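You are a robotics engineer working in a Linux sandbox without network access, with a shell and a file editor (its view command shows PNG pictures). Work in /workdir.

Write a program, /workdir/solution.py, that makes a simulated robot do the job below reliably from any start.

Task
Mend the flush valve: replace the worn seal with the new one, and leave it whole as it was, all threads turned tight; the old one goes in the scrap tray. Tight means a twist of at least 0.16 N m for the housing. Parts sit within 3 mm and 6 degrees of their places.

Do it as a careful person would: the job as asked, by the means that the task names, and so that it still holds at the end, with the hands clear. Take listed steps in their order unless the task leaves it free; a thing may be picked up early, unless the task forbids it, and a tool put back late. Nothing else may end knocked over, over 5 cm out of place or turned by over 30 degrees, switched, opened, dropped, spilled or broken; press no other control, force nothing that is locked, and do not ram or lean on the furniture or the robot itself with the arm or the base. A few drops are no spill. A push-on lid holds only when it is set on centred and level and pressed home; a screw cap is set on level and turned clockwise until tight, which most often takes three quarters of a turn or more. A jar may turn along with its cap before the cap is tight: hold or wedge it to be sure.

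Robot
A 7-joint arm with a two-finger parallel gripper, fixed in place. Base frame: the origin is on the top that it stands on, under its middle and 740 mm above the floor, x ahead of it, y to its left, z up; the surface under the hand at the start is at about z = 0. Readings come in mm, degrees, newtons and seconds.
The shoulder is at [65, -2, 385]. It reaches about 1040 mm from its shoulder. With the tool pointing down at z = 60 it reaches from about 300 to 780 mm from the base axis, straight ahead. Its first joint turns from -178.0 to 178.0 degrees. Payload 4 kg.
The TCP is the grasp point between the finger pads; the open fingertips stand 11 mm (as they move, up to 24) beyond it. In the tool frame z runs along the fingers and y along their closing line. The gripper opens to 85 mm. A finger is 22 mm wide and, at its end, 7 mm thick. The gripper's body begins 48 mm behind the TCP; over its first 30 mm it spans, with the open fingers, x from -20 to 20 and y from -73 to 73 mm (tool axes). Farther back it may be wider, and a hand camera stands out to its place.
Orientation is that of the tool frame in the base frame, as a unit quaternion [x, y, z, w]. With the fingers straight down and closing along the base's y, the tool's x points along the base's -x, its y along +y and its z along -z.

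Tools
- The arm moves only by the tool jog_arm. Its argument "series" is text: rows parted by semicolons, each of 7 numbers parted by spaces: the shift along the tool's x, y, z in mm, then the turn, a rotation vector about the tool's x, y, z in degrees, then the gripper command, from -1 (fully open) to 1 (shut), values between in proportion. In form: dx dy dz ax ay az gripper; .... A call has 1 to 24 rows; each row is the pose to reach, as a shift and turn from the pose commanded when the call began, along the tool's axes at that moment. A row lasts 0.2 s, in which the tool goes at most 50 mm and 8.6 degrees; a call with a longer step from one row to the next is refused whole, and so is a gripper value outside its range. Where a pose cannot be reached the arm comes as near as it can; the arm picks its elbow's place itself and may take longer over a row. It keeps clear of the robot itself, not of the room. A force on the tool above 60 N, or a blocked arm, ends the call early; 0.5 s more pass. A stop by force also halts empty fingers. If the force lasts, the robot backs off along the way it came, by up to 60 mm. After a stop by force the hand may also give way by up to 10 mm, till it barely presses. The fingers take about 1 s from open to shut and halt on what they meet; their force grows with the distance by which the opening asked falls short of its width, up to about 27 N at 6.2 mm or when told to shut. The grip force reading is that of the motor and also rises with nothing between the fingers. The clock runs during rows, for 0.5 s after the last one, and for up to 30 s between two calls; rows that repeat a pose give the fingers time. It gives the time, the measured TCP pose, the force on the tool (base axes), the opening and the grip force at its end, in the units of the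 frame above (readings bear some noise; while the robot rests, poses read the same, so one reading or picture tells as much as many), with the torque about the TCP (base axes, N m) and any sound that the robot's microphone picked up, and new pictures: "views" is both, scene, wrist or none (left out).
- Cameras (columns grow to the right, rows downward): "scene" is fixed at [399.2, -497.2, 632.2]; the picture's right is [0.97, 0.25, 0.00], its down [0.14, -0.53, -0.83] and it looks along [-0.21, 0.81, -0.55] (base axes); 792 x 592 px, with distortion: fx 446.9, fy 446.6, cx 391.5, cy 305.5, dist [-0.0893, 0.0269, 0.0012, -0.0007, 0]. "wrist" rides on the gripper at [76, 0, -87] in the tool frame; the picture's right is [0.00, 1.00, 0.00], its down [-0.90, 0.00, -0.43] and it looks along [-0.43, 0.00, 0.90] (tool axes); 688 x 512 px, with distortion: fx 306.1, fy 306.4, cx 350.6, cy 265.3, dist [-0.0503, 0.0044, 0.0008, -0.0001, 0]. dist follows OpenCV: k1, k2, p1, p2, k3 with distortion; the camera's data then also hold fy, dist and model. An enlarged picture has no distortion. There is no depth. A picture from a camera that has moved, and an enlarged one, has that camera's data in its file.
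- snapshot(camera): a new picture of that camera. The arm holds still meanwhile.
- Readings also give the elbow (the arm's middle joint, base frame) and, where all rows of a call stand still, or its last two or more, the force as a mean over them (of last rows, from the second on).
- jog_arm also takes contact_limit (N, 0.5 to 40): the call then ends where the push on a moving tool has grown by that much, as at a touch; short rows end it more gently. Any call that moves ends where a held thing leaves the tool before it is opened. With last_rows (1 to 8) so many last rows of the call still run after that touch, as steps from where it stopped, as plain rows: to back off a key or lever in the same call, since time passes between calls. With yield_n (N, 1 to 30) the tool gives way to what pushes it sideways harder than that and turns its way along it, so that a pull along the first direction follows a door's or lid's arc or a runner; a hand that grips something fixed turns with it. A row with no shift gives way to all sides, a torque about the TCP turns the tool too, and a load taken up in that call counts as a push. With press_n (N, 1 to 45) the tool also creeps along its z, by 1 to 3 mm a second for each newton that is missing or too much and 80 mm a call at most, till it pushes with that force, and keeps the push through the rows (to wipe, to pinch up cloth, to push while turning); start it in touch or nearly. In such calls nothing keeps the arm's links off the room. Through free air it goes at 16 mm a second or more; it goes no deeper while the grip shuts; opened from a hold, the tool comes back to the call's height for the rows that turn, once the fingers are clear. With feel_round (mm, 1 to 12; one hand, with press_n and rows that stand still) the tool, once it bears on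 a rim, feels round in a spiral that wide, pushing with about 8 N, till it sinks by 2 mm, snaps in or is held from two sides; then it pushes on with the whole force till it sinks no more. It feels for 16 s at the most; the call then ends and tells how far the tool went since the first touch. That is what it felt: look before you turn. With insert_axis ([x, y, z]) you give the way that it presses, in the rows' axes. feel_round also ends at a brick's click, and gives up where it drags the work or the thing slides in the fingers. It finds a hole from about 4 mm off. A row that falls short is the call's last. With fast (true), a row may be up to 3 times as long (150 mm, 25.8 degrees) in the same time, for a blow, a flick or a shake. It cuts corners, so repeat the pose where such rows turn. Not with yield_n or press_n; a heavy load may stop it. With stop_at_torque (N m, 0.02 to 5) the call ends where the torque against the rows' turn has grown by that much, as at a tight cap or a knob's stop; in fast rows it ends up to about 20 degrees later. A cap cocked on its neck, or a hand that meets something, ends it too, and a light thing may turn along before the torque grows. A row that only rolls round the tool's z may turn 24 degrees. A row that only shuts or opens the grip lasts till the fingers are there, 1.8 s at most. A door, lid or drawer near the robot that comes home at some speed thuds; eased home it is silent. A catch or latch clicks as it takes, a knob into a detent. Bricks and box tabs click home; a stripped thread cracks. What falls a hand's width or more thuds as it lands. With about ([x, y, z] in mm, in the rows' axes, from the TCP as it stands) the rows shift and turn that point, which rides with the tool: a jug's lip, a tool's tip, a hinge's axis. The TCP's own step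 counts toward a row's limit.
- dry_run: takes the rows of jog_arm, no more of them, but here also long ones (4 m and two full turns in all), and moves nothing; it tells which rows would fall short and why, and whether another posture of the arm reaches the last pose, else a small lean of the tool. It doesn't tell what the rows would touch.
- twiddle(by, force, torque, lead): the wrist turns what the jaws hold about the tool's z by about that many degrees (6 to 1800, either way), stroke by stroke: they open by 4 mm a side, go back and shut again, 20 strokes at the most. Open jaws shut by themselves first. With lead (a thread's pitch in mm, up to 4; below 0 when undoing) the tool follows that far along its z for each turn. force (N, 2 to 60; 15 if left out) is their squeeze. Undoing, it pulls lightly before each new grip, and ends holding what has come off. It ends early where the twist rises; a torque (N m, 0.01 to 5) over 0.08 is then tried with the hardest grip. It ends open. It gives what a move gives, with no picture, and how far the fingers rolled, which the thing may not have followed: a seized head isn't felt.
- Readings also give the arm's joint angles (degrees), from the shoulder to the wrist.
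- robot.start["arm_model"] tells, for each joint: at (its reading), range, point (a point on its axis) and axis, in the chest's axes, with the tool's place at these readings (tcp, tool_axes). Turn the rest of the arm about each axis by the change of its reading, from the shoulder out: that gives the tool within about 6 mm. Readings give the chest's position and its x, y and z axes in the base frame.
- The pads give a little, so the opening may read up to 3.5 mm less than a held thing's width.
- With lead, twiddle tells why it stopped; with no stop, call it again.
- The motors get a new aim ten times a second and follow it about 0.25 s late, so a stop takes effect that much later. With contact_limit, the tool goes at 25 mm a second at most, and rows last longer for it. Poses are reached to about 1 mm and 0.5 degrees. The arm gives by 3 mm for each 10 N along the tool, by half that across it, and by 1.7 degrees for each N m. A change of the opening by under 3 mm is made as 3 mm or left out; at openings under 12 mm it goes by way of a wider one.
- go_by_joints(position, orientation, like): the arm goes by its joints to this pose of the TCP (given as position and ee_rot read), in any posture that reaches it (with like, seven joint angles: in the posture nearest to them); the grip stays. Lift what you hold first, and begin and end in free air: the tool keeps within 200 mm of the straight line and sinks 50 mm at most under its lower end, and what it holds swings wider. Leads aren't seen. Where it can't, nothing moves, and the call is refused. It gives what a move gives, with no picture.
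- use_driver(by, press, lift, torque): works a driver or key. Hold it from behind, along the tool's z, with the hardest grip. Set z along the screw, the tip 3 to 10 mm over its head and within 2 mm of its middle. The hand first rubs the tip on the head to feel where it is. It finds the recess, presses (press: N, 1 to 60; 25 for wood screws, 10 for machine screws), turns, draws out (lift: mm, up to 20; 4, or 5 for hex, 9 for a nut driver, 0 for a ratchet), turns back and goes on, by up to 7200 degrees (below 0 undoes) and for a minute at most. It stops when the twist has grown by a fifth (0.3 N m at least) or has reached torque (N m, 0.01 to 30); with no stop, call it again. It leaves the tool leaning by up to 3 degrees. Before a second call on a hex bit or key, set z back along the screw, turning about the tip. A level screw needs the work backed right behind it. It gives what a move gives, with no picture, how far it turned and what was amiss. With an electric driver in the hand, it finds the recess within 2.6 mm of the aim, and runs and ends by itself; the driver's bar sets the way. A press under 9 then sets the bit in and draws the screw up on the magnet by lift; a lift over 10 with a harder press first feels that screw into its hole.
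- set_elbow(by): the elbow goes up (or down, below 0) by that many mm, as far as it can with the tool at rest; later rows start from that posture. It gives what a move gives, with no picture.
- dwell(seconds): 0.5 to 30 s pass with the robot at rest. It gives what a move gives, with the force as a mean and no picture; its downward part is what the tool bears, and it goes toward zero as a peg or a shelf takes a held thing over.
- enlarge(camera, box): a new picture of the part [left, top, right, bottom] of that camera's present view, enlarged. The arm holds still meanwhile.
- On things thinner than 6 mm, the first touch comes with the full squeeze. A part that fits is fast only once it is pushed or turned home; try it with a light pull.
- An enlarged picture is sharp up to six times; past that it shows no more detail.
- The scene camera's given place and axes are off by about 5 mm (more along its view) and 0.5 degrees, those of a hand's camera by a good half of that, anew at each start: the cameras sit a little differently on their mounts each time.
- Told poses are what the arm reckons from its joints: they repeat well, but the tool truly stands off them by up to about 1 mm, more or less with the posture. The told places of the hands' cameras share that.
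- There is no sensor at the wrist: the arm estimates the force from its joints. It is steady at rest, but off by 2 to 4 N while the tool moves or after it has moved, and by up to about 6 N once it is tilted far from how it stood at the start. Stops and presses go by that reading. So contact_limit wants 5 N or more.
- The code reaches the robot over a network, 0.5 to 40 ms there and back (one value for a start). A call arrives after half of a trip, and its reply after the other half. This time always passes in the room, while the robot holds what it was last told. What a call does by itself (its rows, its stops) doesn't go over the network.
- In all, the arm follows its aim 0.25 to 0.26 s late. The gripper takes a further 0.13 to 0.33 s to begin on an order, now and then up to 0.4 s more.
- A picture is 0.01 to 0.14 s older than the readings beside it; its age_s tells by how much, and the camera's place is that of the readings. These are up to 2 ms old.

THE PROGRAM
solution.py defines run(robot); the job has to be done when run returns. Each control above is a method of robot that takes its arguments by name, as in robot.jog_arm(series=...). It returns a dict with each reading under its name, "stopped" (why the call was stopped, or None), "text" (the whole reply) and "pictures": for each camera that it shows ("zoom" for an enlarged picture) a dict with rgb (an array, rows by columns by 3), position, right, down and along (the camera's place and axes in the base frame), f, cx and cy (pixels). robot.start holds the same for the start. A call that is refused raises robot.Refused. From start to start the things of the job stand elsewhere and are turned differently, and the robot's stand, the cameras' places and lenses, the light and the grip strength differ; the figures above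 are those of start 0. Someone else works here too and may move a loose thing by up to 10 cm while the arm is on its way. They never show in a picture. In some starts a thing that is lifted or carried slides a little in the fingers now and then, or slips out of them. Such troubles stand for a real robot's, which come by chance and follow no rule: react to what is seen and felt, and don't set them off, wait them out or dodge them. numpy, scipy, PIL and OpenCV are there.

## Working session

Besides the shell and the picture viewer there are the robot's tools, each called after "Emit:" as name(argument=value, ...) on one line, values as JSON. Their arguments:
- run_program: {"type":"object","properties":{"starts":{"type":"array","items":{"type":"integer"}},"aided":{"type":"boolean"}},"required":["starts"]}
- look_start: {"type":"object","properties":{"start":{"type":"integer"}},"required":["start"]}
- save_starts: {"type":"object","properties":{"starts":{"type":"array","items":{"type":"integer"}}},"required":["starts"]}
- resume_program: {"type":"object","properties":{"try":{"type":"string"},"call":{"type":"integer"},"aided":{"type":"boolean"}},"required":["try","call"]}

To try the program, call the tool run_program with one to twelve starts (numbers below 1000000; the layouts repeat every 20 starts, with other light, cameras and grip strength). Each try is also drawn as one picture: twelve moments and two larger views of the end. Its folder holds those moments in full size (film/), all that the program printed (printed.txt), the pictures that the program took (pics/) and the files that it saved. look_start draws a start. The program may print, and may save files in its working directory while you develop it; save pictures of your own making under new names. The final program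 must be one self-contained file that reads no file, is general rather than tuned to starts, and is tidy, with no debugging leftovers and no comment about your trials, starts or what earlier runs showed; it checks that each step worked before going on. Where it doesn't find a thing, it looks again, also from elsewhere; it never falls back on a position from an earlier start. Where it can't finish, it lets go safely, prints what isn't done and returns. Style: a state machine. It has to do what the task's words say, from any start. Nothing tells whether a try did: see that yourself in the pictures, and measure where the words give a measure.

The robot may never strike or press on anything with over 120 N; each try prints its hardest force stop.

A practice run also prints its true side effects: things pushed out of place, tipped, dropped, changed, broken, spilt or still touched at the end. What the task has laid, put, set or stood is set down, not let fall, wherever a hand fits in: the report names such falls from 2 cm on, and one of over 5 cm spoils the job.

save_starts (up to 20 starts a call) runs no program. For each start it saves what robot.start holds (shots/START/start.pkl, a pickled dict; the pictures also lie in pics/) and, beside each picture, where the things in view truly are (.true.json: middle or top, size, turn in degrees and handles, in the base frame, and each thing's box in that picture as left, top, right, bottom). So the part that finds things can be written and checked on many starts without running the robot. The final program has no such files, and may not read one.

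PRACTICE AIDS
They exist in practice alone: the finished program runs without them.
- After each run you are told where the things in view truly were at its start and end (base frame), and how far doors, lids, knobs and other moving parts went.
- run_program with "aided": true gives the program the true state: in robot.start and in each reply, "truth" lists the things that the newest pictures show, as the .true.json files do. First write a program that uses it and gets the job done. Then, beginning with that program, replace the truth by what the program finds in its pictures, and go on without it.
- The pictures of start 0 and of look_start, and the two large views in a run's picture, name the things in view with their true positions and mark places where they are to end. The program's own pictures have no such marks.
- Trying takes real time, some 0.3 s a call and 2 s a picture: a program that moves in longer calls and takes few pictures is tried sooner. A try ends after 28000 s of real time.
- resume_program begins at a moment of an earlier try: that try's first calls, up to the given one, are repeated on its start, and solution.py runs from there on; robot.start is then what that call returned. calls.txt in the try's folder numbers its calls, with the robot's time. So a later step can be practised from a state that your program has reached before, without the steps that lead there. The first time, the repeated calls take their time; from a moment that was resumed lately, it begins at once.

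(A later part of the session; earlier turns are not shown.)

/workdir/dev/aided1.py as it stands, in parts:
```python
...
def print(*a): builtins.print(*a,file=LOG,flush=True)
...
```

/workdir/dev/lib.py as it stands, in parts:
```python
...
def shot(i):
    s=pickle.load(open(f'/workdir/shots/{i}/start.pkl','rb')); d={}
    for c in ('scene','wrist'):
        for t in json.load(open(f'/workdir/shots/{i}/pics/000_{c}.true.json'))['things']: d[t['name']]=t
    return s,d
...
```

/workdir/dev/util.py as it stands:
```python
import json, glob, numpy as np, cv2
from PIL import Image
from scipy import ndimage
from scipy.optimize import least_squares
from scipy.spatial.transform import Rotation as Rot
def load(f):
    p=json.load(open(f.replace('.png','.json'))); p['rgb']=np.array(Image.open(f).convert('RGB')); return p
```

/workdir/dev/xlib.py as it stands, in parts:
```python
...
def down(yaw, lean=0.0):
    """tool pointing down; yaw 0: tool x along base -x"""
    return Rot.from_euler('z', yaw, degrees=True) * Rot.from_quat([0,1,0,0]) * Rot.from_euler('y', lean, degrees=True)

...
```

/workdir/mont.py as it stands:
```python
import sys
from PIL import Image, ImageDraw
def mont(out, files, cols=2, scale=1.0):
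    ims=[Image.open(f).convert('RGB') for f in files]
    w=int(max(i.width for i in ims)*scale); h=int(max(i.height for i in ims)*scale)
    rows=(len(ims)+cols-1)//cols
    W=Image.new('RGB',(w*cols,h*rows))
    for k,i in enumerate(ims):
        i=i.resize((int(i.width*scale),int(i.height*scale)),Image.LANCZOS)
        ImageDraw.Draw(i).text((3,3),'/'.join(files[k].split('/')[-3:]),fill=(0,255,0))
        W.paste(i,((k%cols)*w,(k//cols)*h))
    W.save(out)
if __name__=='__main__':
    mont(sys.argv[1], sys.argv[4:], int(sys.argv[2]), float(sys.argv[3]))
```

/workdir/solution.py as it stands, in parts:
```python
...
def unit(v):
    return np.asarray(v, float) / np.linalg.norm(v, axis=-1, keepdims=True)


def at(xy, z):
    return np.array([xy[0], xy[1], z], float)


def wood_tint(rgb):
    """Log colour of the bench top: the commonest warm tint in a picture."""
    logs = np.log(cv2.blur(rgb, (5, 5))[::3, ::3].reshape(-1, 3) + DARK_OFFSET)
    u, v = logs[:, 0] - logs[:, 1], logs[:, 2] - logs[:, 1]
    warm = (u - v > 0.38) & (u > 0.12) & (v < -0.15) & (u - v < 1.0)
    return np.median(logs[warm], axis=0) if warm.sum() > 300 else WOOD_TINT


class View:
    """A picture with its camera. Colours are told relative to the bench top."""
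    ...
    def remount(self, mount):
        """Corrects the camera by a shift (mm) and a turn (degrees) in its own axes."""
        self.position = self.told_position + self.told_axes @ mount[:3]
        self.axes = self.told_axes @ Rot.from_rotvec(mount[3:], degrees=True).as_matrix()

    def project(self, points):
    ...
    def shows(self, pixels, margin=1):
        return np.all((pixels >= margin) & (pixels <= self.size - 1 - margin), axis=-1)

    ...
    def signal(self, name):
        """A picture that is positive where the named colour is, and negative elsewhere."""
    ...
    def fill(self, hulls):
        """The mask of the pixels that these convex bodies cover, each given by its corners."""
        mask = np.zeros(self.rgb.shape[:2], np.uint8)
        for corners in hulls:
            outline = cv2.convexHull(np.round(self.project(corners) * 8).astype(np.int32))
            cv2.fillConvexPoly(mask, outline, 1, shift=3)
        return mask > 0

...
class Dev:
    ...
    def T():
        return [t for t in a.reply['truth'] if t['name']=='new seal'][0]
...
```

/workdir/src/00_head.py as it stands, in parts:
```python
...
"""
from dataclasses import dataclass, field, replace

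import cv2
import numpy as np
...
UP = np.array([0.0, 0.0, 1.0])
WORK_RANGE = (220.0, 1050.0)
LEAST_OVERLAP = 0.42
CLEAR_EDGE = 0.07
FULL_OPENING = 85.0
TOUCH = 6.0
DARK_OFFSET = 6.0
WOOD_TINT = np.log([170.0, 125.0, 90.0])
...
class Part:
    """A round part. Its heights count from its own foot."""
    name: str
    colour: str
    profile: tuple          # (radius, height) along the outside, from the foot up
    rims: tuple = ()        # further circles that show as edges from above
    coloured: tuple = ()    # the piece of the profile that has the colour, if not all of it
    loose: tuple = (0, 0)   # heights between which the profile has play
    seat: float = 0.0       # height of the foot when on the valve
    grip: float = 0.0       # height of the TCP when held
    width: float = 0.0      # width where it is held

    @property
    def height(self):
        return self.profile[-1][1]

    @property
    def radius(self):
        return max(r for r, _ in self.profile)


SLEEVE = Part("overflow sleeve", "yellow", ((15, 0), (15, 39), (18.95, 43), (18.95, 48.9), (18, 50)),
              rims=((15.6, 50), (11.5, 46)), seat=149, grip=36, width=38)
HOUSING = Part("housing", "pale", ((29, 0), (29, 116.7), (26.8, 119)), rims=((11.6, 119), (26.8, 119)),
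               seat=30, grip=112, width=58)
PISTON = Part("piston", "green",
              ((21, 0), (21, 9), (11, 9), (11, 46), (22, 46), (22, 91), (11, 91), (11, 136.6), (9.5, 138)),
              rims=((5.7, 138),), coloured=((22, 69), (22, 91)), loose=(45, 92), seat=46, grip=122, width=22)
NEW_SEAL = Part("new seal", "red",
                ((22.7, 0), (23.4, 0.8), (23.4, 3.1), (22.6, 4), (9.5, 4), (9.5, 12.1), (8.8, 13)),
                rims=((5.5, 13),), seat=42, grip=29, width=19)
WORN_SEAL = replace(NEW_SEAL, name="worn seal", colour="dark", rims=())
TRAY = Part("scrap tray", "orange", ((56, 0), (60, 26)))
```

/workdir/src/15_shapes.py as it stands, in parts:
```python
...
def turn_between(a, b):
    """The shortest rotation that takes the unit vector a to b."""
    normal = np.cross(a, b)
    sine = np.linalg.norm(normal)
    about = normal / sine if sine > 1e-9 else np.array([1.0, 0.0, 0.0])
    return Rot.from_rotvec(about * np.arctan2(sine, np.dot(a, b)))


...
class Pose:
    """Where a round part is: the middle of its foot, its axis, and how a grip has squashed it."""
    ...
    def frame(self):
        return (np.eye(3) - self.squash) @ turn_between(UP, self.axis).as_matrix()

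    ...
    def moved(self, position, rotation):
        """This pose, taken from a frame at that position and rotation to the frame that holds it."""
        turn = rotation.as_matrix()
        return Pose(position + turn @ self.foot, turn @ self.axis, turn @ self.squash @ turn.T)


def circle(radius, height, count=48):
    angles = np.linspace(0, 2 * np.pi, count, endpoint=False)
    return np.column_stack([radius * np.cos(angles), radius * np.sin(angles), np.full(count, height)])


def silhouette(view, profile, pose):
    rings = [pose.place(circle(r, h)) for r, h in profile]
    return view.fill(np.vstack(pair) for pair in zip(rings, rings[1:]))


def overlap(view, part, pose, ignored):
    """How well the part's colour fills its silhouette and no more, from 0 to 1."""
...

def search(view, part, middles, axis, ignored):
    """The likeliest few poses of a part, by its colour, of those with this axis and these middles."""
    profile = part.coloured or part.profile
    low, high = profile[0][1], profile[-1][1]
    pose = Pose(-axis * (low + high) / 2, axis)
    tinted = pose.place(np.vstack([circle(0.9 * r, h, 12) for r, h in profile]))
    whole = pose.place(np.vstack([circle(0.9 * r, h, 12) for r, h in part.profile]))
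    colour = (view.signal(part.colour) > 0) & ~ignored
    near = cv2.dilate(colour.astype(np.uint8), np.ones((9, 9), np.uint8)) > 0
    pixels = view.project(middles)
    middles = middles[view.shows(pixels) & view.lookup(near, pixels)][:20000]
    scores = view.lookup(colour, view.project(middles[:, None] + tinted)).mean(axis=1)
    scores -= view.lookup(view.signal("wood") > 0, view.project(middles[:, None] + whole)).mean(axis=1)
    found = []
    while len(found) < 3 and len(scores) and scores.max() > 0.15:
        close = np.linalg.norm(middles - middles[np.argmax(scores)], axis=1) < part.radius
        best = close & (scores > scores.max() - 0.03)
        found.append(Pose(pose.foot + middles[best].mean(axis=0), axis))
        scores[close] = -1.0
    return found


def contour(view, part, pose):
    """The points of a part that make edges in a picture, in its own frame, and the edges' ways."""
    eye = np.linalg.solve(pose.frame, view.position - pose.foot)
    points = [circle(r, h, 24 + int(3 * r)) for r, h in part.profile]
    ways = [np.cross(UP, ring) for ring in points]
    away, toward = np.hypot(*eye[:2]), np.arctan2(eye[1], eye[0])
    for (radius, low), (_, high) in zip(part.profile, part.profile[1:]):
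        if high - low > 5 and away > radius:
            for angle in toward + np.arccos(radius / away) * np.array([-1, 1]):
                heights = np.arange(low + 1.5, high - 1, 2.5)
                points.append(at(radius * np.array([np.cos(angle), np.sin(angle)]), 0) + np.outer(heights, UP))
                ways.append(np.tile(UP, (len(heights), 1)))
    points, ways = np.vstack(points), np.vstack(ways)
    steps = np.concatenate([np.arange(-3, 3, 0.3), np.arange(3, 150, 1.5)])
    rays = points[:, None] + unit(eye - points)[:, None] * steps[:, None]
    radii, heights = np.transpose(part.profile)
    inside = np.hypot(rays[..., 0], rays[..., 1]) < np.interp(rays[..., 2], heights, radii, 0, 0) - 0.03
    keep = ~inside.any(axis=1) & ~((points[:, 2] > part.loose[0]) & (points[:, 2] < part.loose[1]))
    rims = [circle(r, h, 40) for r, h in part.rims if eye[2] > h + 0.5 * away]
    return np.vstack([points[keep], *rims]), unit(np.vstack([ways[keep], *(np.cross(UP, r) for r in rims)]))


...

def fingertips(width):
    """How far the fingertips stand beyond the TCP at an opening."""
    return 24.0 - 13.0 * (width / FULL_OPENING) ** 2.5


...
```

```bash
cd /workdir; cat > /tmp/a.py <<'E'
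exec(open('dev/lib.py').read())
for i in range(20):
    s,d=shot(i)
    g=lambda n:(np.round(d[n].get('centre') or d[n].get('top'))[:2].astype(int).tolist(), d[n].get('yaw')) if n in d else None
    print(i,'V',g('housing'),'N',g('new seal'),'T',g('scrap'),'L',g('leaflet'))
s,d=shot(3)
for k,v in d.items(): print(v)
print(s.keys()); print(s['text'][:1500])
E
python3 /tmp/a.py; python3 mont.py /tmp/m.png 4 0.62 $(for i in 3 4 5 6 7 8 10 11; do ls runs/016_start$i/pics/*_wrist.png | sed -n 2p; done)
```

```text
0 V ([400, 105], 0.0) N ([538, 97], -89.0) T ([648, 123], 166.0) L None
1 V ([400, 105], 0.0) N ([538, 28], -84.0) T ([731, 80], 31.0) L None
2 V ([350, 55], 0.0) N ([485, 87], 132.0) T ([627, 153], -26.0) L ([411, 368], -7.0)
3 V ([400, 55], 0.0) N ([733, 7], 179.0) T ([609, 136], 174.0) L ([454, 362], 9.0)
4 V ([500, 5], 0.0) N ([520, -129], -93.0) T ([682, 25], -60.0) L ([529, 313], 6.0)
5 V ([500, 55], 0.0) N ([642, -14], -25.0) T ([839, 87], 19.0) L None
6 V ([550, 105], 0.0) N ([675, -53], 51.0) T ([805, 7], 167.0) L None
7 V ([400, 5], 0.0) N ([504, -89], -174.0) T ([624, -91], -47.0) L ([643, 252], -1.0)
8 V ([500, 105], 0.0) N ([697, 65], 107.0) T ([623, -44], -168.0) L ([513, 339], 15.0)
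9 V ([500, 105], 0.0) N ([606, 16], -132.0) T ([785, 15], 129.0) L ([688, 359], -6.0)
10 V ([244, 393], 45.0) N ([401, 475], -26.0) T ([421, 611], 144.0) L ([95, 640], 31.0)
11 V ([244, 393], 45.0) N ([375, 318], 105.0) T ([570, 517], 41.0) L None
12 V ([550, 55], 0.0) N ([715, -52], -129.0) T ([865, 57], -22.0) L None
13 V ([450, 105], 0.0) N ([439, -30], -53.0) T ([670, 80], -95.0) L None
14 V ([500, 105], 0.0) N ([720, 92], 126.0) T ([847, 34], 61.0) L ([603, 386], -2.0)
15 V ([550, 5], 0.0) N ([722, 16], -63.0) T ([761, -117], -30.0) L ([691, 300], -3.0)
16 V ([500, 55], 0.0) N ([550, -94], -35.0) T ([709, -43], 27.0) L ([600, 261], -4.0)
17 V ([385, 322], 45.0) N ([374, 511], 133.0) T ([548, 487], -163.0) L None
18 V ([500, 105], 0.0) N ([452, -16], 164.0) T ([665, 122], -27.0) L None
19 V ([450, 5], 0.0) N ([591, -119], 40.0) T ([741, -149], 2.0) L None
{'name': 'new seal', 'centre': [733.0, 7.0, 7.0], 'size': [47.0, 47.0, 13.0], 'yaw': 179.0, 'tilt': 0, 'foot_top_z': [0.0, 13.0], 'box': [248, 312, 269, 333]}
{'name': 'piston', 'centre': [400.0, 55.0, 115.0], 'size': [42.0, 42.0, 138.0], 'yaw': 0.0, 'tilt': 0, 'foot_top_z': [46.0, 184.0], 'box': [197, 144, 215, 167]}
{'name': 'overflow sleeve', 'centre': [400.0, 55.0, 174.0], 'size': [38.0, 38.0, 50.0], 'yaw': 0.0, 'tilt': 0, 'foot_top_z': [149.0, 199.0], 'box': [181, 135, 235, 178]}
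{'name': 'housing', 'centre': [400.0, 55.0, 90.0], 'size': [58.0, 58.0, 119.0], 'yaw': 0.0, 'tilt': 0, 'foot_top_z': [30.0, 149.0], 'box': [197, 123, 273, 180]}
{'name': 'worn seal', 'centre': [400.0, 55.0, 49.0], 'size': [47.0, 47.0, 13.0], 'yaw': 0.0, 'tilt': 0, 'foot_top_z': [42.0, 55.0]}
{'name': 'scrap', 'top': [609.0, 136.0, 4.0], 'size': [114.0, 94.0], 'yaw': 174.0}
{'name': 'leaflet', 'centre': [454.0, 362.0, 133.0], 'size': [420.0, 193.0, 265.0], 'yaw': 9.0, 'tilt': 0, 'foot_top_z': [0.0, 265.0], 'box': [376, -18, 663, 402]}
{'name': 'scrap tray', 'centre': [609.0, 136.0, 13.0], 'size': [120.0, 100.0, 26.0], 'yaw': 174.0, 'tilt': 0, 'foot_top_z': [0.0, 26.0], 'box': [288, 233, 348, 302]}
dict_keys(['stopped', 'text', 'time', 'position', 'ee_rot', 'contact_force', 'wrist_torque', 'grip_width', 'grip_force', 'joint angles', 'elbow', 'chest position', 'chest axes', 'pictures', 'arm_model'])
time: 0.0
position: [448.4, 198.5, 411.8]
ee_rot: [0.001, 1.0, 0.0, 0.0]
contact_force: [0.0, 0.0, 0.0]
wrist_torque: [0.0, 0.0, 0.0]
grip_width: 85.2
grip_force: 0.1
joint angles: [2.3, 21.5, -36.0, 83.1, 12.7, 79.4, 141.2]
elbow: [211.0, -1.0, 777.9]
chest position: [-0.1, -0.1, 384.7]
chest axes: [[1.0, -0.0002, 0.0], [0.0002, 1.0, 0.0], [0.0, 0.0, 1.0]]
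```

View /tmp/m.png

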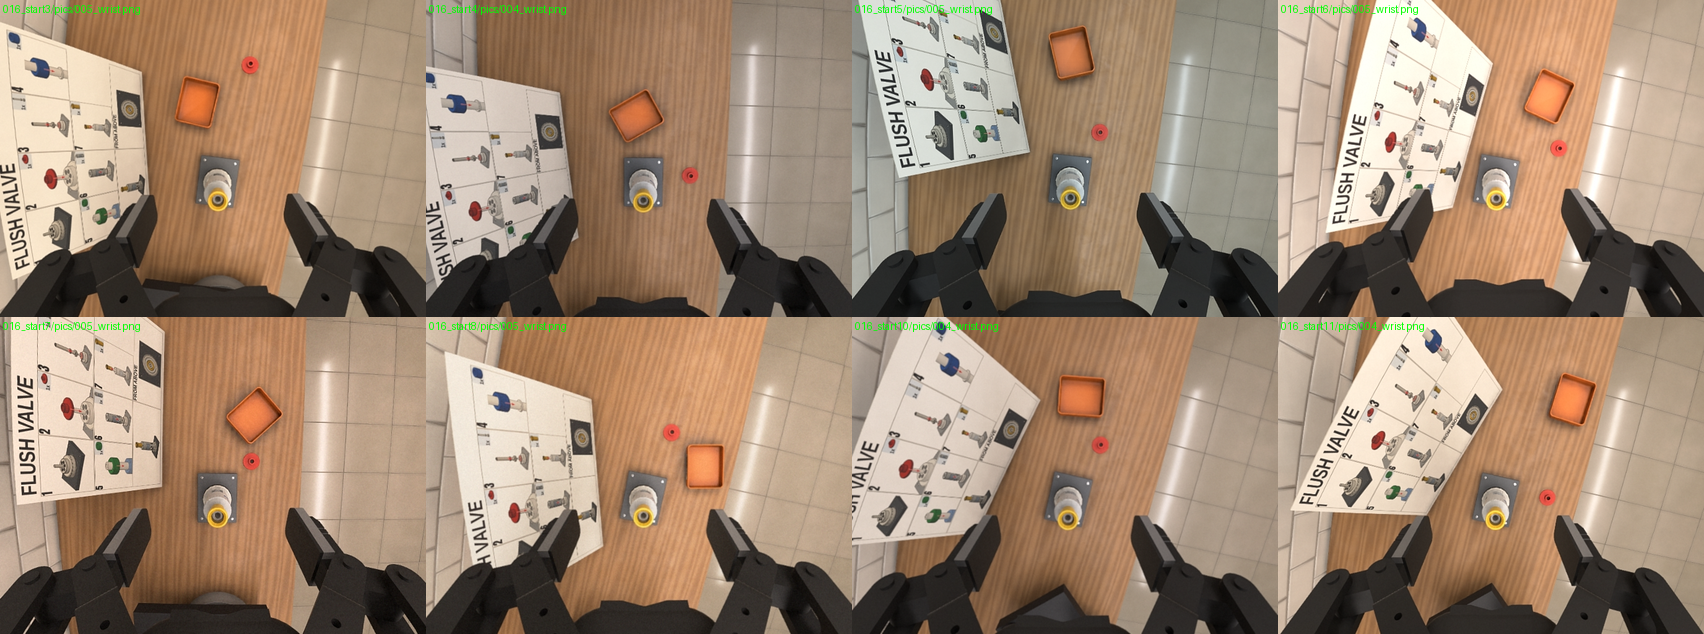

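```bash
cd /workdir; cat > /tmp/a.py <<'E'
import pickle, numpy as np
z=pickle.load(open('runs/025_start5/zooms.pkl','rb'))
print(type(z),len(z))
def show(o,d=0):
    if isinstance(o,dict):
        for k,v in o.items():
            if isinstance(v,(dict,)): print(' '*d,k); show(v,d+2)
            else: print(' '*d,k, v.shape if hasattr(v,'shape') and v.size>12 else str(v)[:200])
    elif isinstance(o,(list,tuple)):
        for x in o: show(x,d+1)
    else: print(' '*d,str(o)[:100])
show(z[:2] if isinstance(z,list) else z)
E
python3 /tmp/a.py; cat runs/025_start5/calls.txt | tail -8 | cut -c1-200; cat runs/019_start6/printed.txt | cut -c1-170 | tail -25; cat runs/019_start6/calls.txt | tail -22 | cut -c1-200
```

```text
<class 'list'> 30
   overflow sleeve
   [379. 289.   0.]
   position [438.6 335.4 181.5]
   right [ 0.6109 -0.7918 -0.0015]
   down [-0.7139 -0.5517  0.4314]
   along [-0.3424 -0.2624 -0.9022]
   f 1415.7
   cx 342.0
   cy 219.2
   age_s 0.043
   rgb (510, 688, 3)
   overflow sleeve
   [379. 289.   0.]
   position [476.1 361.2 195.9]
   right [ 0.6037 -0.7973 -0.0011]
   down [-0.7191 -0.5451  0.431 ]
   along [-0.3442 -0.2595 -0.9024]
   f 1583.3
   cx 354.9
   cy -39.8
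   age_s 0.039
   rgb (510, 688, 3)
297 326.3 s jog_arm
298 326.3 s snapshot
299 326.4 s enlarge
300 327.9 s jog_arm
301 328.6 s jog_arm
302 329.3 s jog_arm
303 329.4 s snapshot
304 329.4 s enlarge
 -440.0
tw [549.8 104.2 146.4] 72.0 [1.2, -0.1, -0.6] -0.22 65.9  [550.0, 105.0, 95.0] 81.0 0
grip [550.  105.2 146.5] 58.0 [1.0, 1.6, -0.9] -0.03 50.8  [550.0, 105.0, 95.0] 81.0 0
pull [550.  105.2 146.5] 58.0 [2.3, 1.9, -5.9] -0.03 50.8  [550.0, 105.0, 95.0] 81.0 0
0 [549.9 105.2 146.6] 58.0 [2.4, 0.3, -6.4] -0.16 58.4  [550.0, 105.0, 95.0] 90.0 0
1 [549.8 105.2 146.7] 58.0 [0.0, 1.6, -6.4] -0.18 66.1  [550.0, 105.0, 95.0] 100.0 0
2 [549.8 105.3 146.6] 58.0 [1.4, 1.7, -7.9] -0.22 74.0  [550.0, 105.0, 95.0] 111.0 0
3 [549.7 105.3 146.7] 58.0 [1.8, 1.1, -7.2] -0.36 81.6  [550.0, 105.0, 95.0] 120.0 0
4 [549.6 105.2 146.8] 58.0 [-1.2, 1.7, -6.1] -0.36 89.3  [550.0, 105.0, 95.0] 130.0 0
5 [549.5 105.2 146.9] 58.0 [-0.8, 3.1, -6.6] -0.41 97.5  [550.0, 105.0, 95.0] 141.0 0
6 [549.4 105.1 147. ] 58.0 [-2.5, 2.0, -7.7] -0.28 105.4  [550.0, 105.0, 95.0] 151.0 0
7 [549.4 105.  147. ] 58.0 [-3.1, 0.7, -7.9] -0.16 113.2  [550.0, 105.0, 96.0] 160.0 0
8 [549.3 104.9 147.1] 58.0 [-4.4, -0.2, -6.9] -0.31 121.2  [550.0, 105.0, 96.0] 170.0 0
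9 [550.5 104.9 149.7] 58.0 [-2.8, 1.6, -2.9] -0.33 129.4  [551.0, 105.0, 98.0] -180.0 0
10 [550.4 105.  149.7] 58.0 [-0.7, 0.7, -2.2] -0.05 137.7  [551.0, 105.0, 98.0] -169.0 0
11 [549.9 105.3 149.8] 58.0 [2.1, 0.3, -3.0] -0.1 145.7  [551.0, 106.0, 98.0] -160.0 1
12 [549.8 104.7 148.9] 58.0 [1.4, -0.2, -0.7] -0.2 154.1  [550.0, 105.0, 97.0] -150.0 0
13 [549.7 105.1 149.1] 58.0 [-0.1, -1.3, -0.9] -0.17 162.5  [550.0, 106.0, 97.0] -140.0 0
pull [550.2 105.2 164.9] 58.0 [-1.5, -0.1, -2.8] -0.25 163.4  [551.0, 106.0, 113.0] -140.0 0
50 97.6 s jog_arm
51 98.4 s jog_arm
52 99.1 s jog_arm
53 99.8 s jog_arm
54 100.5 s jog_arm
55 102.3 s jog_arm
56 103.1 s jog_arm
57 103.8 s jog_arm
58 104.5 s jog_arm
59 105.2 s jog_arm
60 105.9 s jog_arm
61 106.6 s jog_arm
62 107.3 s jog_arm
63 108.0 s jog_arm
64 108.7 s jog_arm
65 109.4 s jog_arm
66 110.1 s jog_arm
67 110.8 s jog_arm
68 111.5 s jog_arm
69 112.3 s jog_arm
70 113.0 s jog_arm
71 114.3 s jog_arm
```

```bash
cd /workdir; cp -r src dev/src_old; python3 - <<'E'
import re
h=open('src/00_head.py').read()
h=h.replace("from dataclasses import dataclass, field, replace\n","from dataclasses import dataclass, field, replace\nfrom enum import Enum, auto\n")
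h=h.replace('''WORK_RANGE = (220.0, 1050.0)
LEAST_OVERLAP = 0.42
CLEAR_EDGE = 0.07
FULL_OPENING = 85.0
TOUCH = 6.0
''','''WORK_RANGE = (220.0, 1050.0)    # distances from the robot at which things are looked for
DOWN_REACH = 740.0              # farther out the tool has to lean
LEAST_OVERLAP = 0.42            # of a colour with a silhouette, for a thing to count as seen
LEAST_CONTOUR = 0.35            # share of a contour that a fit has to find
CLEAR_EDGE = 0.07               # change in log brightness that makes an edge
FULL_OPENING = 85.0
TOUCH = 6.0                     # N
TIGHT = 0.45                    # N m at the wrist, well over the 0.16 that the housing needs
PITCH = 4.0                     # of the housing's thread
THREAD = 6.0                    # how far the housing goes down on it
LOOK = 45.0                     # height of the TCP over a part for a close look
SIDE_ROOM = 12.0
HEAD_ROOM = 12.0
TALL = 280.0                    # height taken for whatever else stands on the bench
CARRY_STEP = 20.0               # per row, with a part in the hand
MOST_TRIES = 8                  # per step
''')
h=h.replace('''    width: float = 0.0      # width where it is held
''','''    width: float = 0.0      # width where it is held
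    squeeze: float = 0.0    # opening asked for to hold it
''')
h=h.replace('''                rims=((5.5, 13),), seat=42, grip=29, width=19)
WORN_SEAL = replace(NEW_SEAL, name="worn seal", colour="dark", rims=())
TRAY = Part("scrap tray", "orange", ((56, 0), (60, 26)))
''','''                rims=((5.5, 13),), seat=42, grip=29, width=19, squeeze=14.5)
WORN_SEAL = replace(NEW_SEAL, name="worn seal", colour="dark", rims=(), squeeze=0.0)
SEALS = (NEW_SEAL, WORN_SEAL)
TRAY = Part("scrap tray", "orange", ((56, 0), (60, 26)))
TRAY_FLOOR = 4.0
BASE = Part("base", "pale", ((89, 0), (89, 12), (42, 12), (42, 30), (26, 30), (26, 42), (5, 42), (5, 70)))
SEAT_HOLES = (13.46, 5.62)      # radius of the ring that they stand on, and their own
''')
open('src/00_head.py','w').write(h)

s=open('src/15_shapes.py').read()
a=s.index('def search('); b=s.index('def contour(')
s=s[:a]+'''def search(view, part, places, axis, ignored):
    """The likeliest few poses of a part, by its colour, that rest with this axis on these places."""
    profile = part.coloured or part.profile
    pose = Pose(-axis * (profile[0][1] + profile[-1][1]) / 2, axis)
    whole = pose.place(np.vstack([circle(r, h, 12) for r, h in part.profile]))
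    inner = pose.place(np.vstack([circle(0.85 * r, h, 12) for r, h in profile]))
    outer = pose.place(np.vstack([circle(r + 25, h, 12) for r, h in profile]))
    middles = places - whole[:, 2].min() * UP
    colour = (view.signal(part.colour) > 0) & ~ignored
    near = cv2.dilate(colour.astype(np.uint8), np.ones((9, 9), np.uint8)) > 0
    pixels = view.project(middles)
    middles = middles[view.shows(pixels) & view.lookup(near, pixels)]

    def share(mask, points):
        return view.lookup(mask, view.project(middles[:, None] + points)).mean(axis=1)

    scores = share(colour, inner) - 0.7 * share(colour, outer) - share(view.signal("wood") > 0, 0.85 * whole)
    found = []
    while len(found) < 3 and len(scores) and scores.max() > 0.15:
        close = np.linalg.norm(middles - middles[np.argmax(scores)], axis=1) < part.radius
        best = close & (scores > scores.max() - 0.03)
        found.append(Pose(pose.foot + middles[best].mean(axis=0), axis))
        scores[close] = -1.0
    return found


def places_round(xy, reach, level=0.0):
    """A grid of places within reach of a point, at one height."""
    ticks = np.arange(-reach, reach + 1, np.clip(reach / 40, 3, 8))
    offsets = np.stack(np.meshgrid(ticks, ticks, [0.0]), axis=-1).reshape(-1, 3)
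    places = at(xy, level) + offsets[np.linalg.norm(offsets, axis=1) <= reach]
    away = np.hypot(places[:, 0], places[:, 1])
    return places[(away > WORK_RANGE[0]) & (away < WORK_RANGE[1])]


'''+s[b:]
a=s.index('def fingertips(')
tail=s[a:]; s=s[:a]
s+='''def seat_middle(view, guess):
    """The middle of the bare seat, from its ring of holes; None if they don't show."""
    ring, hole = SEAT_HOLES
    ticks = np.arange(-30, 30, 0.2)
    plane = at(guess, NEW_SEAL.seat) + np.stack(np.meshgrid(ticks, ticks, [0.0]), axis=-1)[:, :, 0]
    pixels = view.project(plane).astype(np.float32)
    grey = cv2.remap(view.rgb.mean(axis=2).astype(np.float32), pixels[..., 0], pixels[..., 1], cv2.INTER_LINEAR)
    grey = cv2.GaussianBlur(grey, (0, 0), 1.5)
    inside = np.linalg.norm(plane[..., :2] - guess, axis=2) < 23
    labels, count = ndimage.label((grey < np.mean(np.percentile(grey[inside], [10, 80]))) & inside)
    blobs = [plane[labels == k + 1][:, :2] for k in range(count)]
    holes = np.array([b.mean(axis=0) for b in blobs if abs(len(b) * 0.04 / (np.pi * hole ** 2) - 1) < 0.15])
    if len(holes) < 3:
        return None
    solved = least_squares(lambda xy: np.linalg.norm(holes - xy, axis=1) - ring, guess)
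    return solved.x if np.abs(solved.fun).max() < 0.6 else None
'''
open('src/15_shapes.py','w').write(s)
E
cat > src/17_eyes.py <<'E'

# ---------------------------------------------------------------- the cameras

def fingertips(width):
    """How far the fingertips stand beyond the TCP at an opening."""
    return 24.0 - 13.0 * (width / FULL_OPENING) ** 2.5


def hand_hulls(width):
    """Convex bodies that cover what the hand's camera sees of the gripper, in the tool frame."""
    def plate(half, inner, outer, z):
        return [(x, y, z) for x in (-half, half) for y in (inner, outer)]

    pad, tip = width / 2, fingertips(width)
    finger = [plate(12.5, pad - 0.5, pad + 9, tip + 1.5) + plate(12.5, pad - 0.5, pad + 9, tip - 40),
              plate(14, pad + 5, pad + 16, tip - 13) + plate(19, pad + 2, pad + 28, tip - 46),
              plate(19, pad + 2, pad + 28, tip - 44) + plate(19, 9, 72, -68)]
    body = plate(10, -50, 50, -47) + plate(41, -50, 50, -65)
    return [np.array(hull) * [1, side, 1] for hull in finger for side in (-1, 1)] + [np.array(body)]


class Eyes:
    """Takes pictures, and knows how the hand's camera sits on its mount."""

    def __init__(self, robot, arm):
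        self.robot, self.arm = robot, arm
        self.mounts = {"wrist": np.zeros(6), "scene": np.zeros(6)}
        pictures = robot.start["pictures"]
        self.tints = {camera: wood_tint(pictures[camera]["rgb"]) for camera in self.mounts}
        self.first = {camera: self.view(camera, pictures[camera]) for camera in self.mounts}
        self.first_tool = arm.position, arm.rotation

    def view(self, camera, picture):
        arm = self.arm
        view = View(picture, self.tints[camera], self.mounts[camera])
        view.hidden = view.fill(arm.position + arm.rotation.apply(hull) for hull in hand_hulls(arm.width))
        return view

    def look(self, camera="wrist", over_bench=False):
        """A whole picture. One that is mostly of the bench also renews the bench's tint."""
        picture = self.robot.snapshot(camera=camera)["pictures"][camera]
        if over_bench:
            self.tints[camera] = wood_tint(picture["rgb"])
        return self.view(camera, picture)

    def close_up(self, profile, pose):
        """An enlarged picture of a part by the hand's camera."""
        points = pose.place(np.vstack([circle(r + 8, h, 16) for r, h in profile]))
        in_tool = self.arm.rotation.inv().apply(points - self.arm.position)
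        camera = self.first["wrist"]
        pixels = camera.project(self.first_tool[0] + self.first_tool[1].apply(in_tool))
        low, high = pixels.min(axis=0), pixels.max(axis=0)
        half = np.clip(((high - low + 16) / camera.size).max(), 0.2, 0.95) * camera.size / 2
        middle = np.clip((low + high) / 2, half, camera.size - half)
        box = [int(value) for value in (*(middle - half), *(middle + half))]
        return self.view("wrist", self.robot.enlarge(camera="wrist", box=box)["pictures"]["zoom"])

    def measure(self, part, guess, freedom):
        """Fits a part in a close-up; None if it isn't there."""
        view = self.close_up(part.profile, guess)
        pose, found = fit(view, part, guess, freedom, self.arm.rotation.apply([0, 1, 0]))
        return pose if found > LEAST_CONTOUR and overlap(view, part, pose, view.hidden) > LEAST_OVERLAP else None

    def calibrate(self, sightings, height):
        """Corrects the mount from (view, point) sightings of one point at a known height; gives its place."""
        def misses(unknown):
            mount, place = unknown[:6], at(unknown[6:8], height + unknown[8])
            terms = [unknown[:3] / 3.0, unknown[3:6] / 0.35, unknown[8:] / 0.7]
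            for view, point in sightings:
                view.remount(mount)
                seen = (point - view.told_position) @ view.told_axes
                miss = (place - view.position) @ view.axes - seen
                depth = miss @ unit(seen)
                terms += [(miss - depth * unit(seen)) / 0.25, [depth / (4e-5 * seen @ seen)]]
            return np.concatenate(terms)

        start = np.concatenate([np.zeros(6), np.mean([point[:2] for _, point in sightings], axis=0), [0]])
        solved = least_squares(misses, start, loss="soft_l1", f_scale=2.0).x
        self.mounts["wrist"] = solved[:6]
        return solved[6:8]
E
cat > src/20_bench.py <<'E'

# ---------------------------------------------------------------- the bench and what stands on it

def hand_discs(width):
    """Discs (x, y, z, radius) that cover the hand's underside, in the tool frame."""
    pad, tip = width / 2, fingertips(width)
    pairs = [(pad + 4, tip, 12), (pad + 10, tip - 22, 16), (pad + 14, tip - 44, 20), (50, -46, 28)]
    discs = [(0, side * y, z, radius) for y, z, radius in pairs for side in (-1, 1)]
    return np.array(discs + [(0, 0, -46, 45), (78, 0, -60, 32), (-50, 0, -85, 28)], float)


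def part_discs(part, pose):
    """Discs (x, y, z, radius) along a part's axis."""
    return np.array([(*pose.point(h), part.radius) for h in np.linspace(0, part.height, 5)])


class Bench:
    """Where the parts are, and a map of the top, made of the cells that some picture showed bare."""

    CELL = 10.0
    SPAN = 1100.0

    def __init__(self):
        ticks = np.arange(-self.SPAN, self.SPAN, self.CELL)
        self.cells = np.stack(np.meshgrid(ticks, ticks, [0.0], indexing="ij"), axis=-1)[:, :, 0]
        self.bare = np.zeros(self.cells.shape[:2], bool)
        self.to_edge = self.to_tall = np.zeros(self.bare.shape)
        self.tall = np.zeros((0, 3))
        self.valve = None
        self.poses = {}

    def add(self, view):
        pixels = view.project(self.cells)
        ahead = unit(self.cells - view.position) @ view.axes[:, 2] > 0.5
        bare = ahead & view.shows(pixels) & view.lookup((view.signal("wood") > 0) & ~view.hidden, pixels)
        self.bare |= ndimage.binary_opening(bare, np.ones((2, 2)))

    def survey(self):
        """Measures the room round each cell. What hides the top, known things aside, counts as tall."""
        labels, count = ndimage.label(self.bare)
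        top = labels == 1 + np.argmax(ndimage.sum(self.bare, labels, range(1, count + 1)))
        hull = np.zeros(top.shape, np.uint8)
        cv2.fillConvexPoly(hull, cv2.convexHull(np.argwhere(top)[:, ::-1].astype(np.int32)), 1)
        hidden = (hull > 0) & ~top & (self.distance(self.valve) > BASE.radius + 15)
        for part, pose in self.poses.items():
            hidden &= self.distance(pose.foot) > 1.3 * part.radius + 20
        hidden = ndimage.binary_opening(hidden, np.ones((5, 5)))
        self.to_edge = ndimage.distance_transform_edt(hull) * self.CELL
        self.to_tall = ndimage.distance_transform_edt(~hidden) * self.CELL
        self.tall = self.cells[hidden & ~ndimage.binary_erosion(hidden)]

    def distance(self, xy):
        return np.linalg.norm(self.cells[..., :2] - xy[:2], axis=2)

    def lookup(self, table, points):
        index = np.round((points[..., :2] + self.SPAN) / self.CELL).astype(int).clip(0, len(table) - 1)
        return table[index[..., 0], index[..., 1]]

    def seated(self, part):
        return Pose(at(self.valve, part.seat))

    def on_valve(self, pose):
        return np.linalg.norm(pose.foot[:2] - self.valve) < 8 and pose.tilt < 15

    def valve_top(self):
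        tops = [pose.point(part.height)[2] for part, pose in self.poses.items() if self.on_valve(pose)]
        return max([BASE.height] + tops)

    def covered(self, view, but):
        """The pixels of the hand, the valve's base and the known things other than one."""
        mask = view.hidden | silhouette(view, [(r + 3, h) for r, h in BASE.profile[2:]], Pose(at(self.valve, 0)))
        for part, pose in self.poses.items():
            if part is not but and part is not TRAY:
                mask = mask | silhouette(view, part.profile, pose)
        return mask

    def columns(self):
        """Upright cylinders (x, y, top, radius) that cover all that stands on the bench."""
        columns = [(*self.valve, h, r) for r, h in BASE.profile[1::2]]
        columns += [(x, y, TALL, 0.0) for x, y, _ in self.tall]
        for part, pose in self.poses.items():
            bulge = [0, 0, part.radius * np.sin(np.radians(pose.tilt)), 18 * (part is TRAY)]
            columns += list(part_discs(part, pose) + bulge)
        return np.array(columns)

    def gaps(self, discs, position, rotation):
        """The sideways and the upright gap between each disc of the hand and each column."""
        columns, centres = self.columns(), position + rotation.apply(discs[:, :3])
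        apart = np.linalg.norm(centres[:, None, :2] - columns[:, :2], axis=2)
        lowest = centres[:, 2] - discs[:, 3] * np.linalg.norm(rotation.apply(UP)[:2])
        return apart - discs[:, 3:] - columns[:, 3], lowest[:, None] - columns[:, 2]

    def safe_height(self, discs, position, rotation):
        """The least height of the TCP over a place at which the hand is clear of everything."""
        sideways, upright = self.gaps(discs, position, rotation)
        over_top = (position + rotation.apply(discs[:, :3]))[:, 2].min()
        return position[2] + HEAD_ROOM - upright[sideways < SIDE_ROOM].min(initial=over_top)

    def crowding(self, discs, position, rotation):
        """A measure of how near the hand is to things; 0 in free air."""
        gap = np.maximum(*self.gaps(discs, position, rotation))
        return (np.maximum(30 - gap, 0).max(axis=1) ** 2).sum()

    def free_spot(self, part, avoided):
        """A place for a part near the valve, with room for the hand and far from the bench's edge."""
        away = self.distance(np.zeros(2))
        ways = [self.cells + share * (at(self.valve, 0) - self.cells) for share in (0, 0.25, 0.5)]
        room = [self.to_edge - 70, away - 325, 700 - away, self.distance(self.valve) - 95 - part.radius]
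        room += [self.lookup(self.to_tall, way) - 100 for way in ways]
        room += [self.distance(xy) - 60 for xy in avoided]
        for other, pose in self.poses.items():
            if other is not part and not self.on_valve(pose):
                wanted = 115 if other in (TRAY, NEW_SEAL) else 100
                room += [self.distance(pose.point(other.height / 2)) - wanted]
        score = (np.minimum(np.min(room, axis=0), 15) - 0.12 * self.distance(self.valve)
                 + 0.08 * np.minimum(self.to_edge, 220))
        return self.cells[np.unravel_index(np.argmax(score), score.shape)][:2]
E
cat > src/30_arm.py <<'E'

# ---------------------------------------------------------------- the arm

class Trouble(Exception):
    """Something didn't go as planned."""


def azimuth(point):
    return np.degrees(np.arctan2(point[1], point[0]))


def wrapped(angle):
    return (angle + 180.0) % 360.0 - 180.0


def about_z(angle):
    return Rot.from_euler("z", angle, degrees=True)


def pointing_down(point, twist=0.0, lean=None):
    """The tool over a point. Untwisted, its camera is on the far side; a lean tips it outward."""
    if lean is None:
        lean = max(np.hypot(point[0], point[1]) - DOWN_REACH, 0.0) / 5
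    return (about_z(azimuth(point)) * Rot.from_euler("y", -lean, degrees=True)
            * about_z(twist) * Rot.from_quat([1, 0, 0, 0]))


class Arm:
    """Moves the tool in the base frame, always starting from its measured pose."""

    def __init__(self, robot):
        self.robot = robot
        self.reply = robot.start
        self.opening = FULL_OPENING

    @property
    def position(self):
        return np.array(self.reply["position"], float)

    @property
    def rotation(self):
        return Rot.from_quat(self.reply["ee_rot"])

    @property
    def width(self):
        return self.reply["grip_width"]

    def series(self, poses):
        origin, back = self.position, self.rotation.inv()
        grip = np.clip(1 - 2 * self.opening / FULL_OPENING, -1, 1)
        rows = [(*back.apply(p - origin), *(back * r).as_rotvec(degrees=True), grip) for p, r in poses]
        return ";".join(" ".join(f"{value:.3f}" for value in row) for row in rows)

    def jog(self, poses, **options):
        """Runs rows; tells whether they all ran to their end."""
        self.reply = self.robot.jog_arm(series=self.series(poses), **options)
        if "left the tool" in (self.reply["stopped"] or ""):
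            raise Trouble("the part slipped out of the fingers")
        return not self.reply["stopped"] and "out of reach" not in self.reply["text"]

    def line(self, position, rotation, step):
        """The poses along a straight line. The tool rolls the way that its last joint allows."""
        start, held = self.position, self.rotation
        swing = turn_between(held.apply(UP), rotation.apply(UP))
        roll = ((swing * held).inv() * rotation).as_rotvec(degrees=True)[2]
        if abs(roll) > 45:
            last_joint = self.reply["joint angles"][6] - wrapped(azimuth(position) - azimuth(start))
            roll = last_joint - wrapped(last_joint - roll)
        swing = swing.as_rotvec(degrees=True)
        rows = int(max(np.linalg.norm(position - start) / step, (np.linalg.norm(swing) + abs(roll)) / 8.0)) + 1
        return [(start + s * (position - start), Rot.from_rotvec(s * swing, degrees=True) * held * about_z(s * roll))
                for s in np.arange(1, rows + 1) / rows]

    def run_line(self, position, rotation, step, **options):
        """Goes along a straight line; tells whether it got there."""
        rotation = self.rotation if rotation is None else rotation
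        while True:
            poses = self.line(position, rotation, step)
            if not self.jog(poses[:20], **options):
                return False
            if len(poses) <= 20:
                return True

    def move(self, position, rotation=None, step=45.0):
        """Goes through free air."""
        if not self.run_line(position, rotation, step):
            raise Trouble("the arm didn't get where it was sent")

    def feel_to(self, position, rotation=None, limit=TOUCH):
        """Goes slowly toward a position; tells whether it met something on the way."""
        return not self.run_line(position, rotation, 5.0, contact_limit=limit)

    def settle(self, position, rotation):
        """Goes to a pose nearby and corrects it until its reading is close."""
        for _ in range(4):
            turned = np.degrees((rotation * self.rotation.inv()).magnitude())
            if np.linalg.norm(position - self.position) < 0.4 and turned < 0.3:
                return
            self.move(position, rotation, CARRY_STEP)

    def feel_round(self, radius):
        """Presses lightly and feels round for the hole."""
        self.jog([(self.position, self.rotation)] * 2, press_n=8, feel_round=radius)

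    def open_to(self, opening):
        if opening != self.opening:
            self.opening = opening
            self.jog([(self.position, self.rotation)])

    def reaches(self, position, rotation):
        return "short" not in self.robot.dry_run(series=self.series([(position, rotation)]))["text"]

    def twiddle(self, **options):
        """Turns what the jaws hold, stroke by stroke; gives the angle."""
        self.reply = self.robot.twiddle(**options)
        self.opening = self.width
        return abs(self.reply["fingers rolled"])
E
cat > src/40_job.py <<'E'

# ---------------------------------------------------------------- the job

class Goal(Enum):
    BENCH = "on the bench"
    SCRAP = "in the scrap tray"
    VALVE = "on the valve"


class State(Enum):
    FIND_VALVE = auto()
    CALIBRATE = auto()
    SURVEY = auto()
    NEXT_STEP = auto()
    APPROACH = auto()
    SEARCH = auto()
    GRASP = auto()
    UNSCREW = auto()
    CARRY = auto()
    SET_DOWN = auto()
    INSERT = auto()
    TIGHTEN = auto()
    RELEASE = auto()
    VERIFY = auto()
    RECOVER = auto()
    GIVE_UP = auto()
    WITHDRAW = auto()
    DONE = auto()


STEPS = ((SLEEVE, Goal.BENCH), (HOUSING, Goal.BENCH), (PISTON, Goal.BENCH), (WORN_SEAL, Goal.SCRAP),
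         (NEW_SEAL, Goal.VALVE), (PISTON, Goal.VALVE), (HOUSING, Goal.VALVE), (SLEEVE, Goal.VALVE))


class Job:
    """The state machine. Each state has a method of its name, which gives the next state."""

    def __init__(self, robot):
        self.robot = robot
        self.arm = Arm(robot)
        self.eyes = Eyes(robot, self.arm)
        self.bench = Bench()
        self.steps = list(STEPS)    # those still to do, the present one first
        self.tries = 0
        self.held = None            # pose of the part in the hand, in the tool frame
        self.target = None          # where its foot is to go
        self.avoided = []           # places on the bench that turned out to be taken

    def run(self):
        state = State.FIND_VALVE
        while state is not State.DONE:
            try:
                state = getattr(self, state.name.lower())()
            except (Trouble, self.robot.Refused) as trouble:
                print(f"{state.name.lower()}: {trouble}")
                state = AFTER_TROUBLE.get(state, State.RECOVER)

    @property
    def part(self):
        return self.steps[0][0]

    @property
    def goal(self):
        return self.steps[0][1]

    # ------------------------------------------------------------ moving

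    def discs(self):
        """The hand, with what it holds."""
        discs = hand_discs(self.arm.width)
        return discs if self.held is None else np.vstack([discs, part_discs(self.part, self.held)])

    def travel(self, position, rotation):
        """Goes up as far as needed, across, and down."""
        arm, discs = self.arm, self.discs()
        step = 45.0 if self.held is None else CARRY_STEP
        height = max(self.bench.safe_height(discs, *pose) for pose in arm.line(position, rotation, 10.0))
        if height > arm.position[2] + 2:
            arm.move(at(arm.position, height), step=step)
        if height > position[2] + 2:
            arm.move(at(position, height), rotation, step)
        arm.move(position, rotation, step)

    def roomiest(self, position, opening):
        """The twist of the tool that leaves the hand most room at a position."""
        discs = hand_discs(opening)
        return min(range(-135, 136, 15), key=lambda twist: abs(twist) + self.bench.crowding(
            discs, position, pointing_down(position, twist)))

    def tool_for(self, foot, rotation):
        """The tool's pose, close to this rotation, that stands the held part upright with its foot there."""
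        if np.hypot(*foot[:2]) < DOWN_REACH:
            rotation = turn_between(rotation.apply(self.held.axis), UP) * rotation
        return foot - rotation.apply(self.held.foot), rotation

    def in_hand(self):
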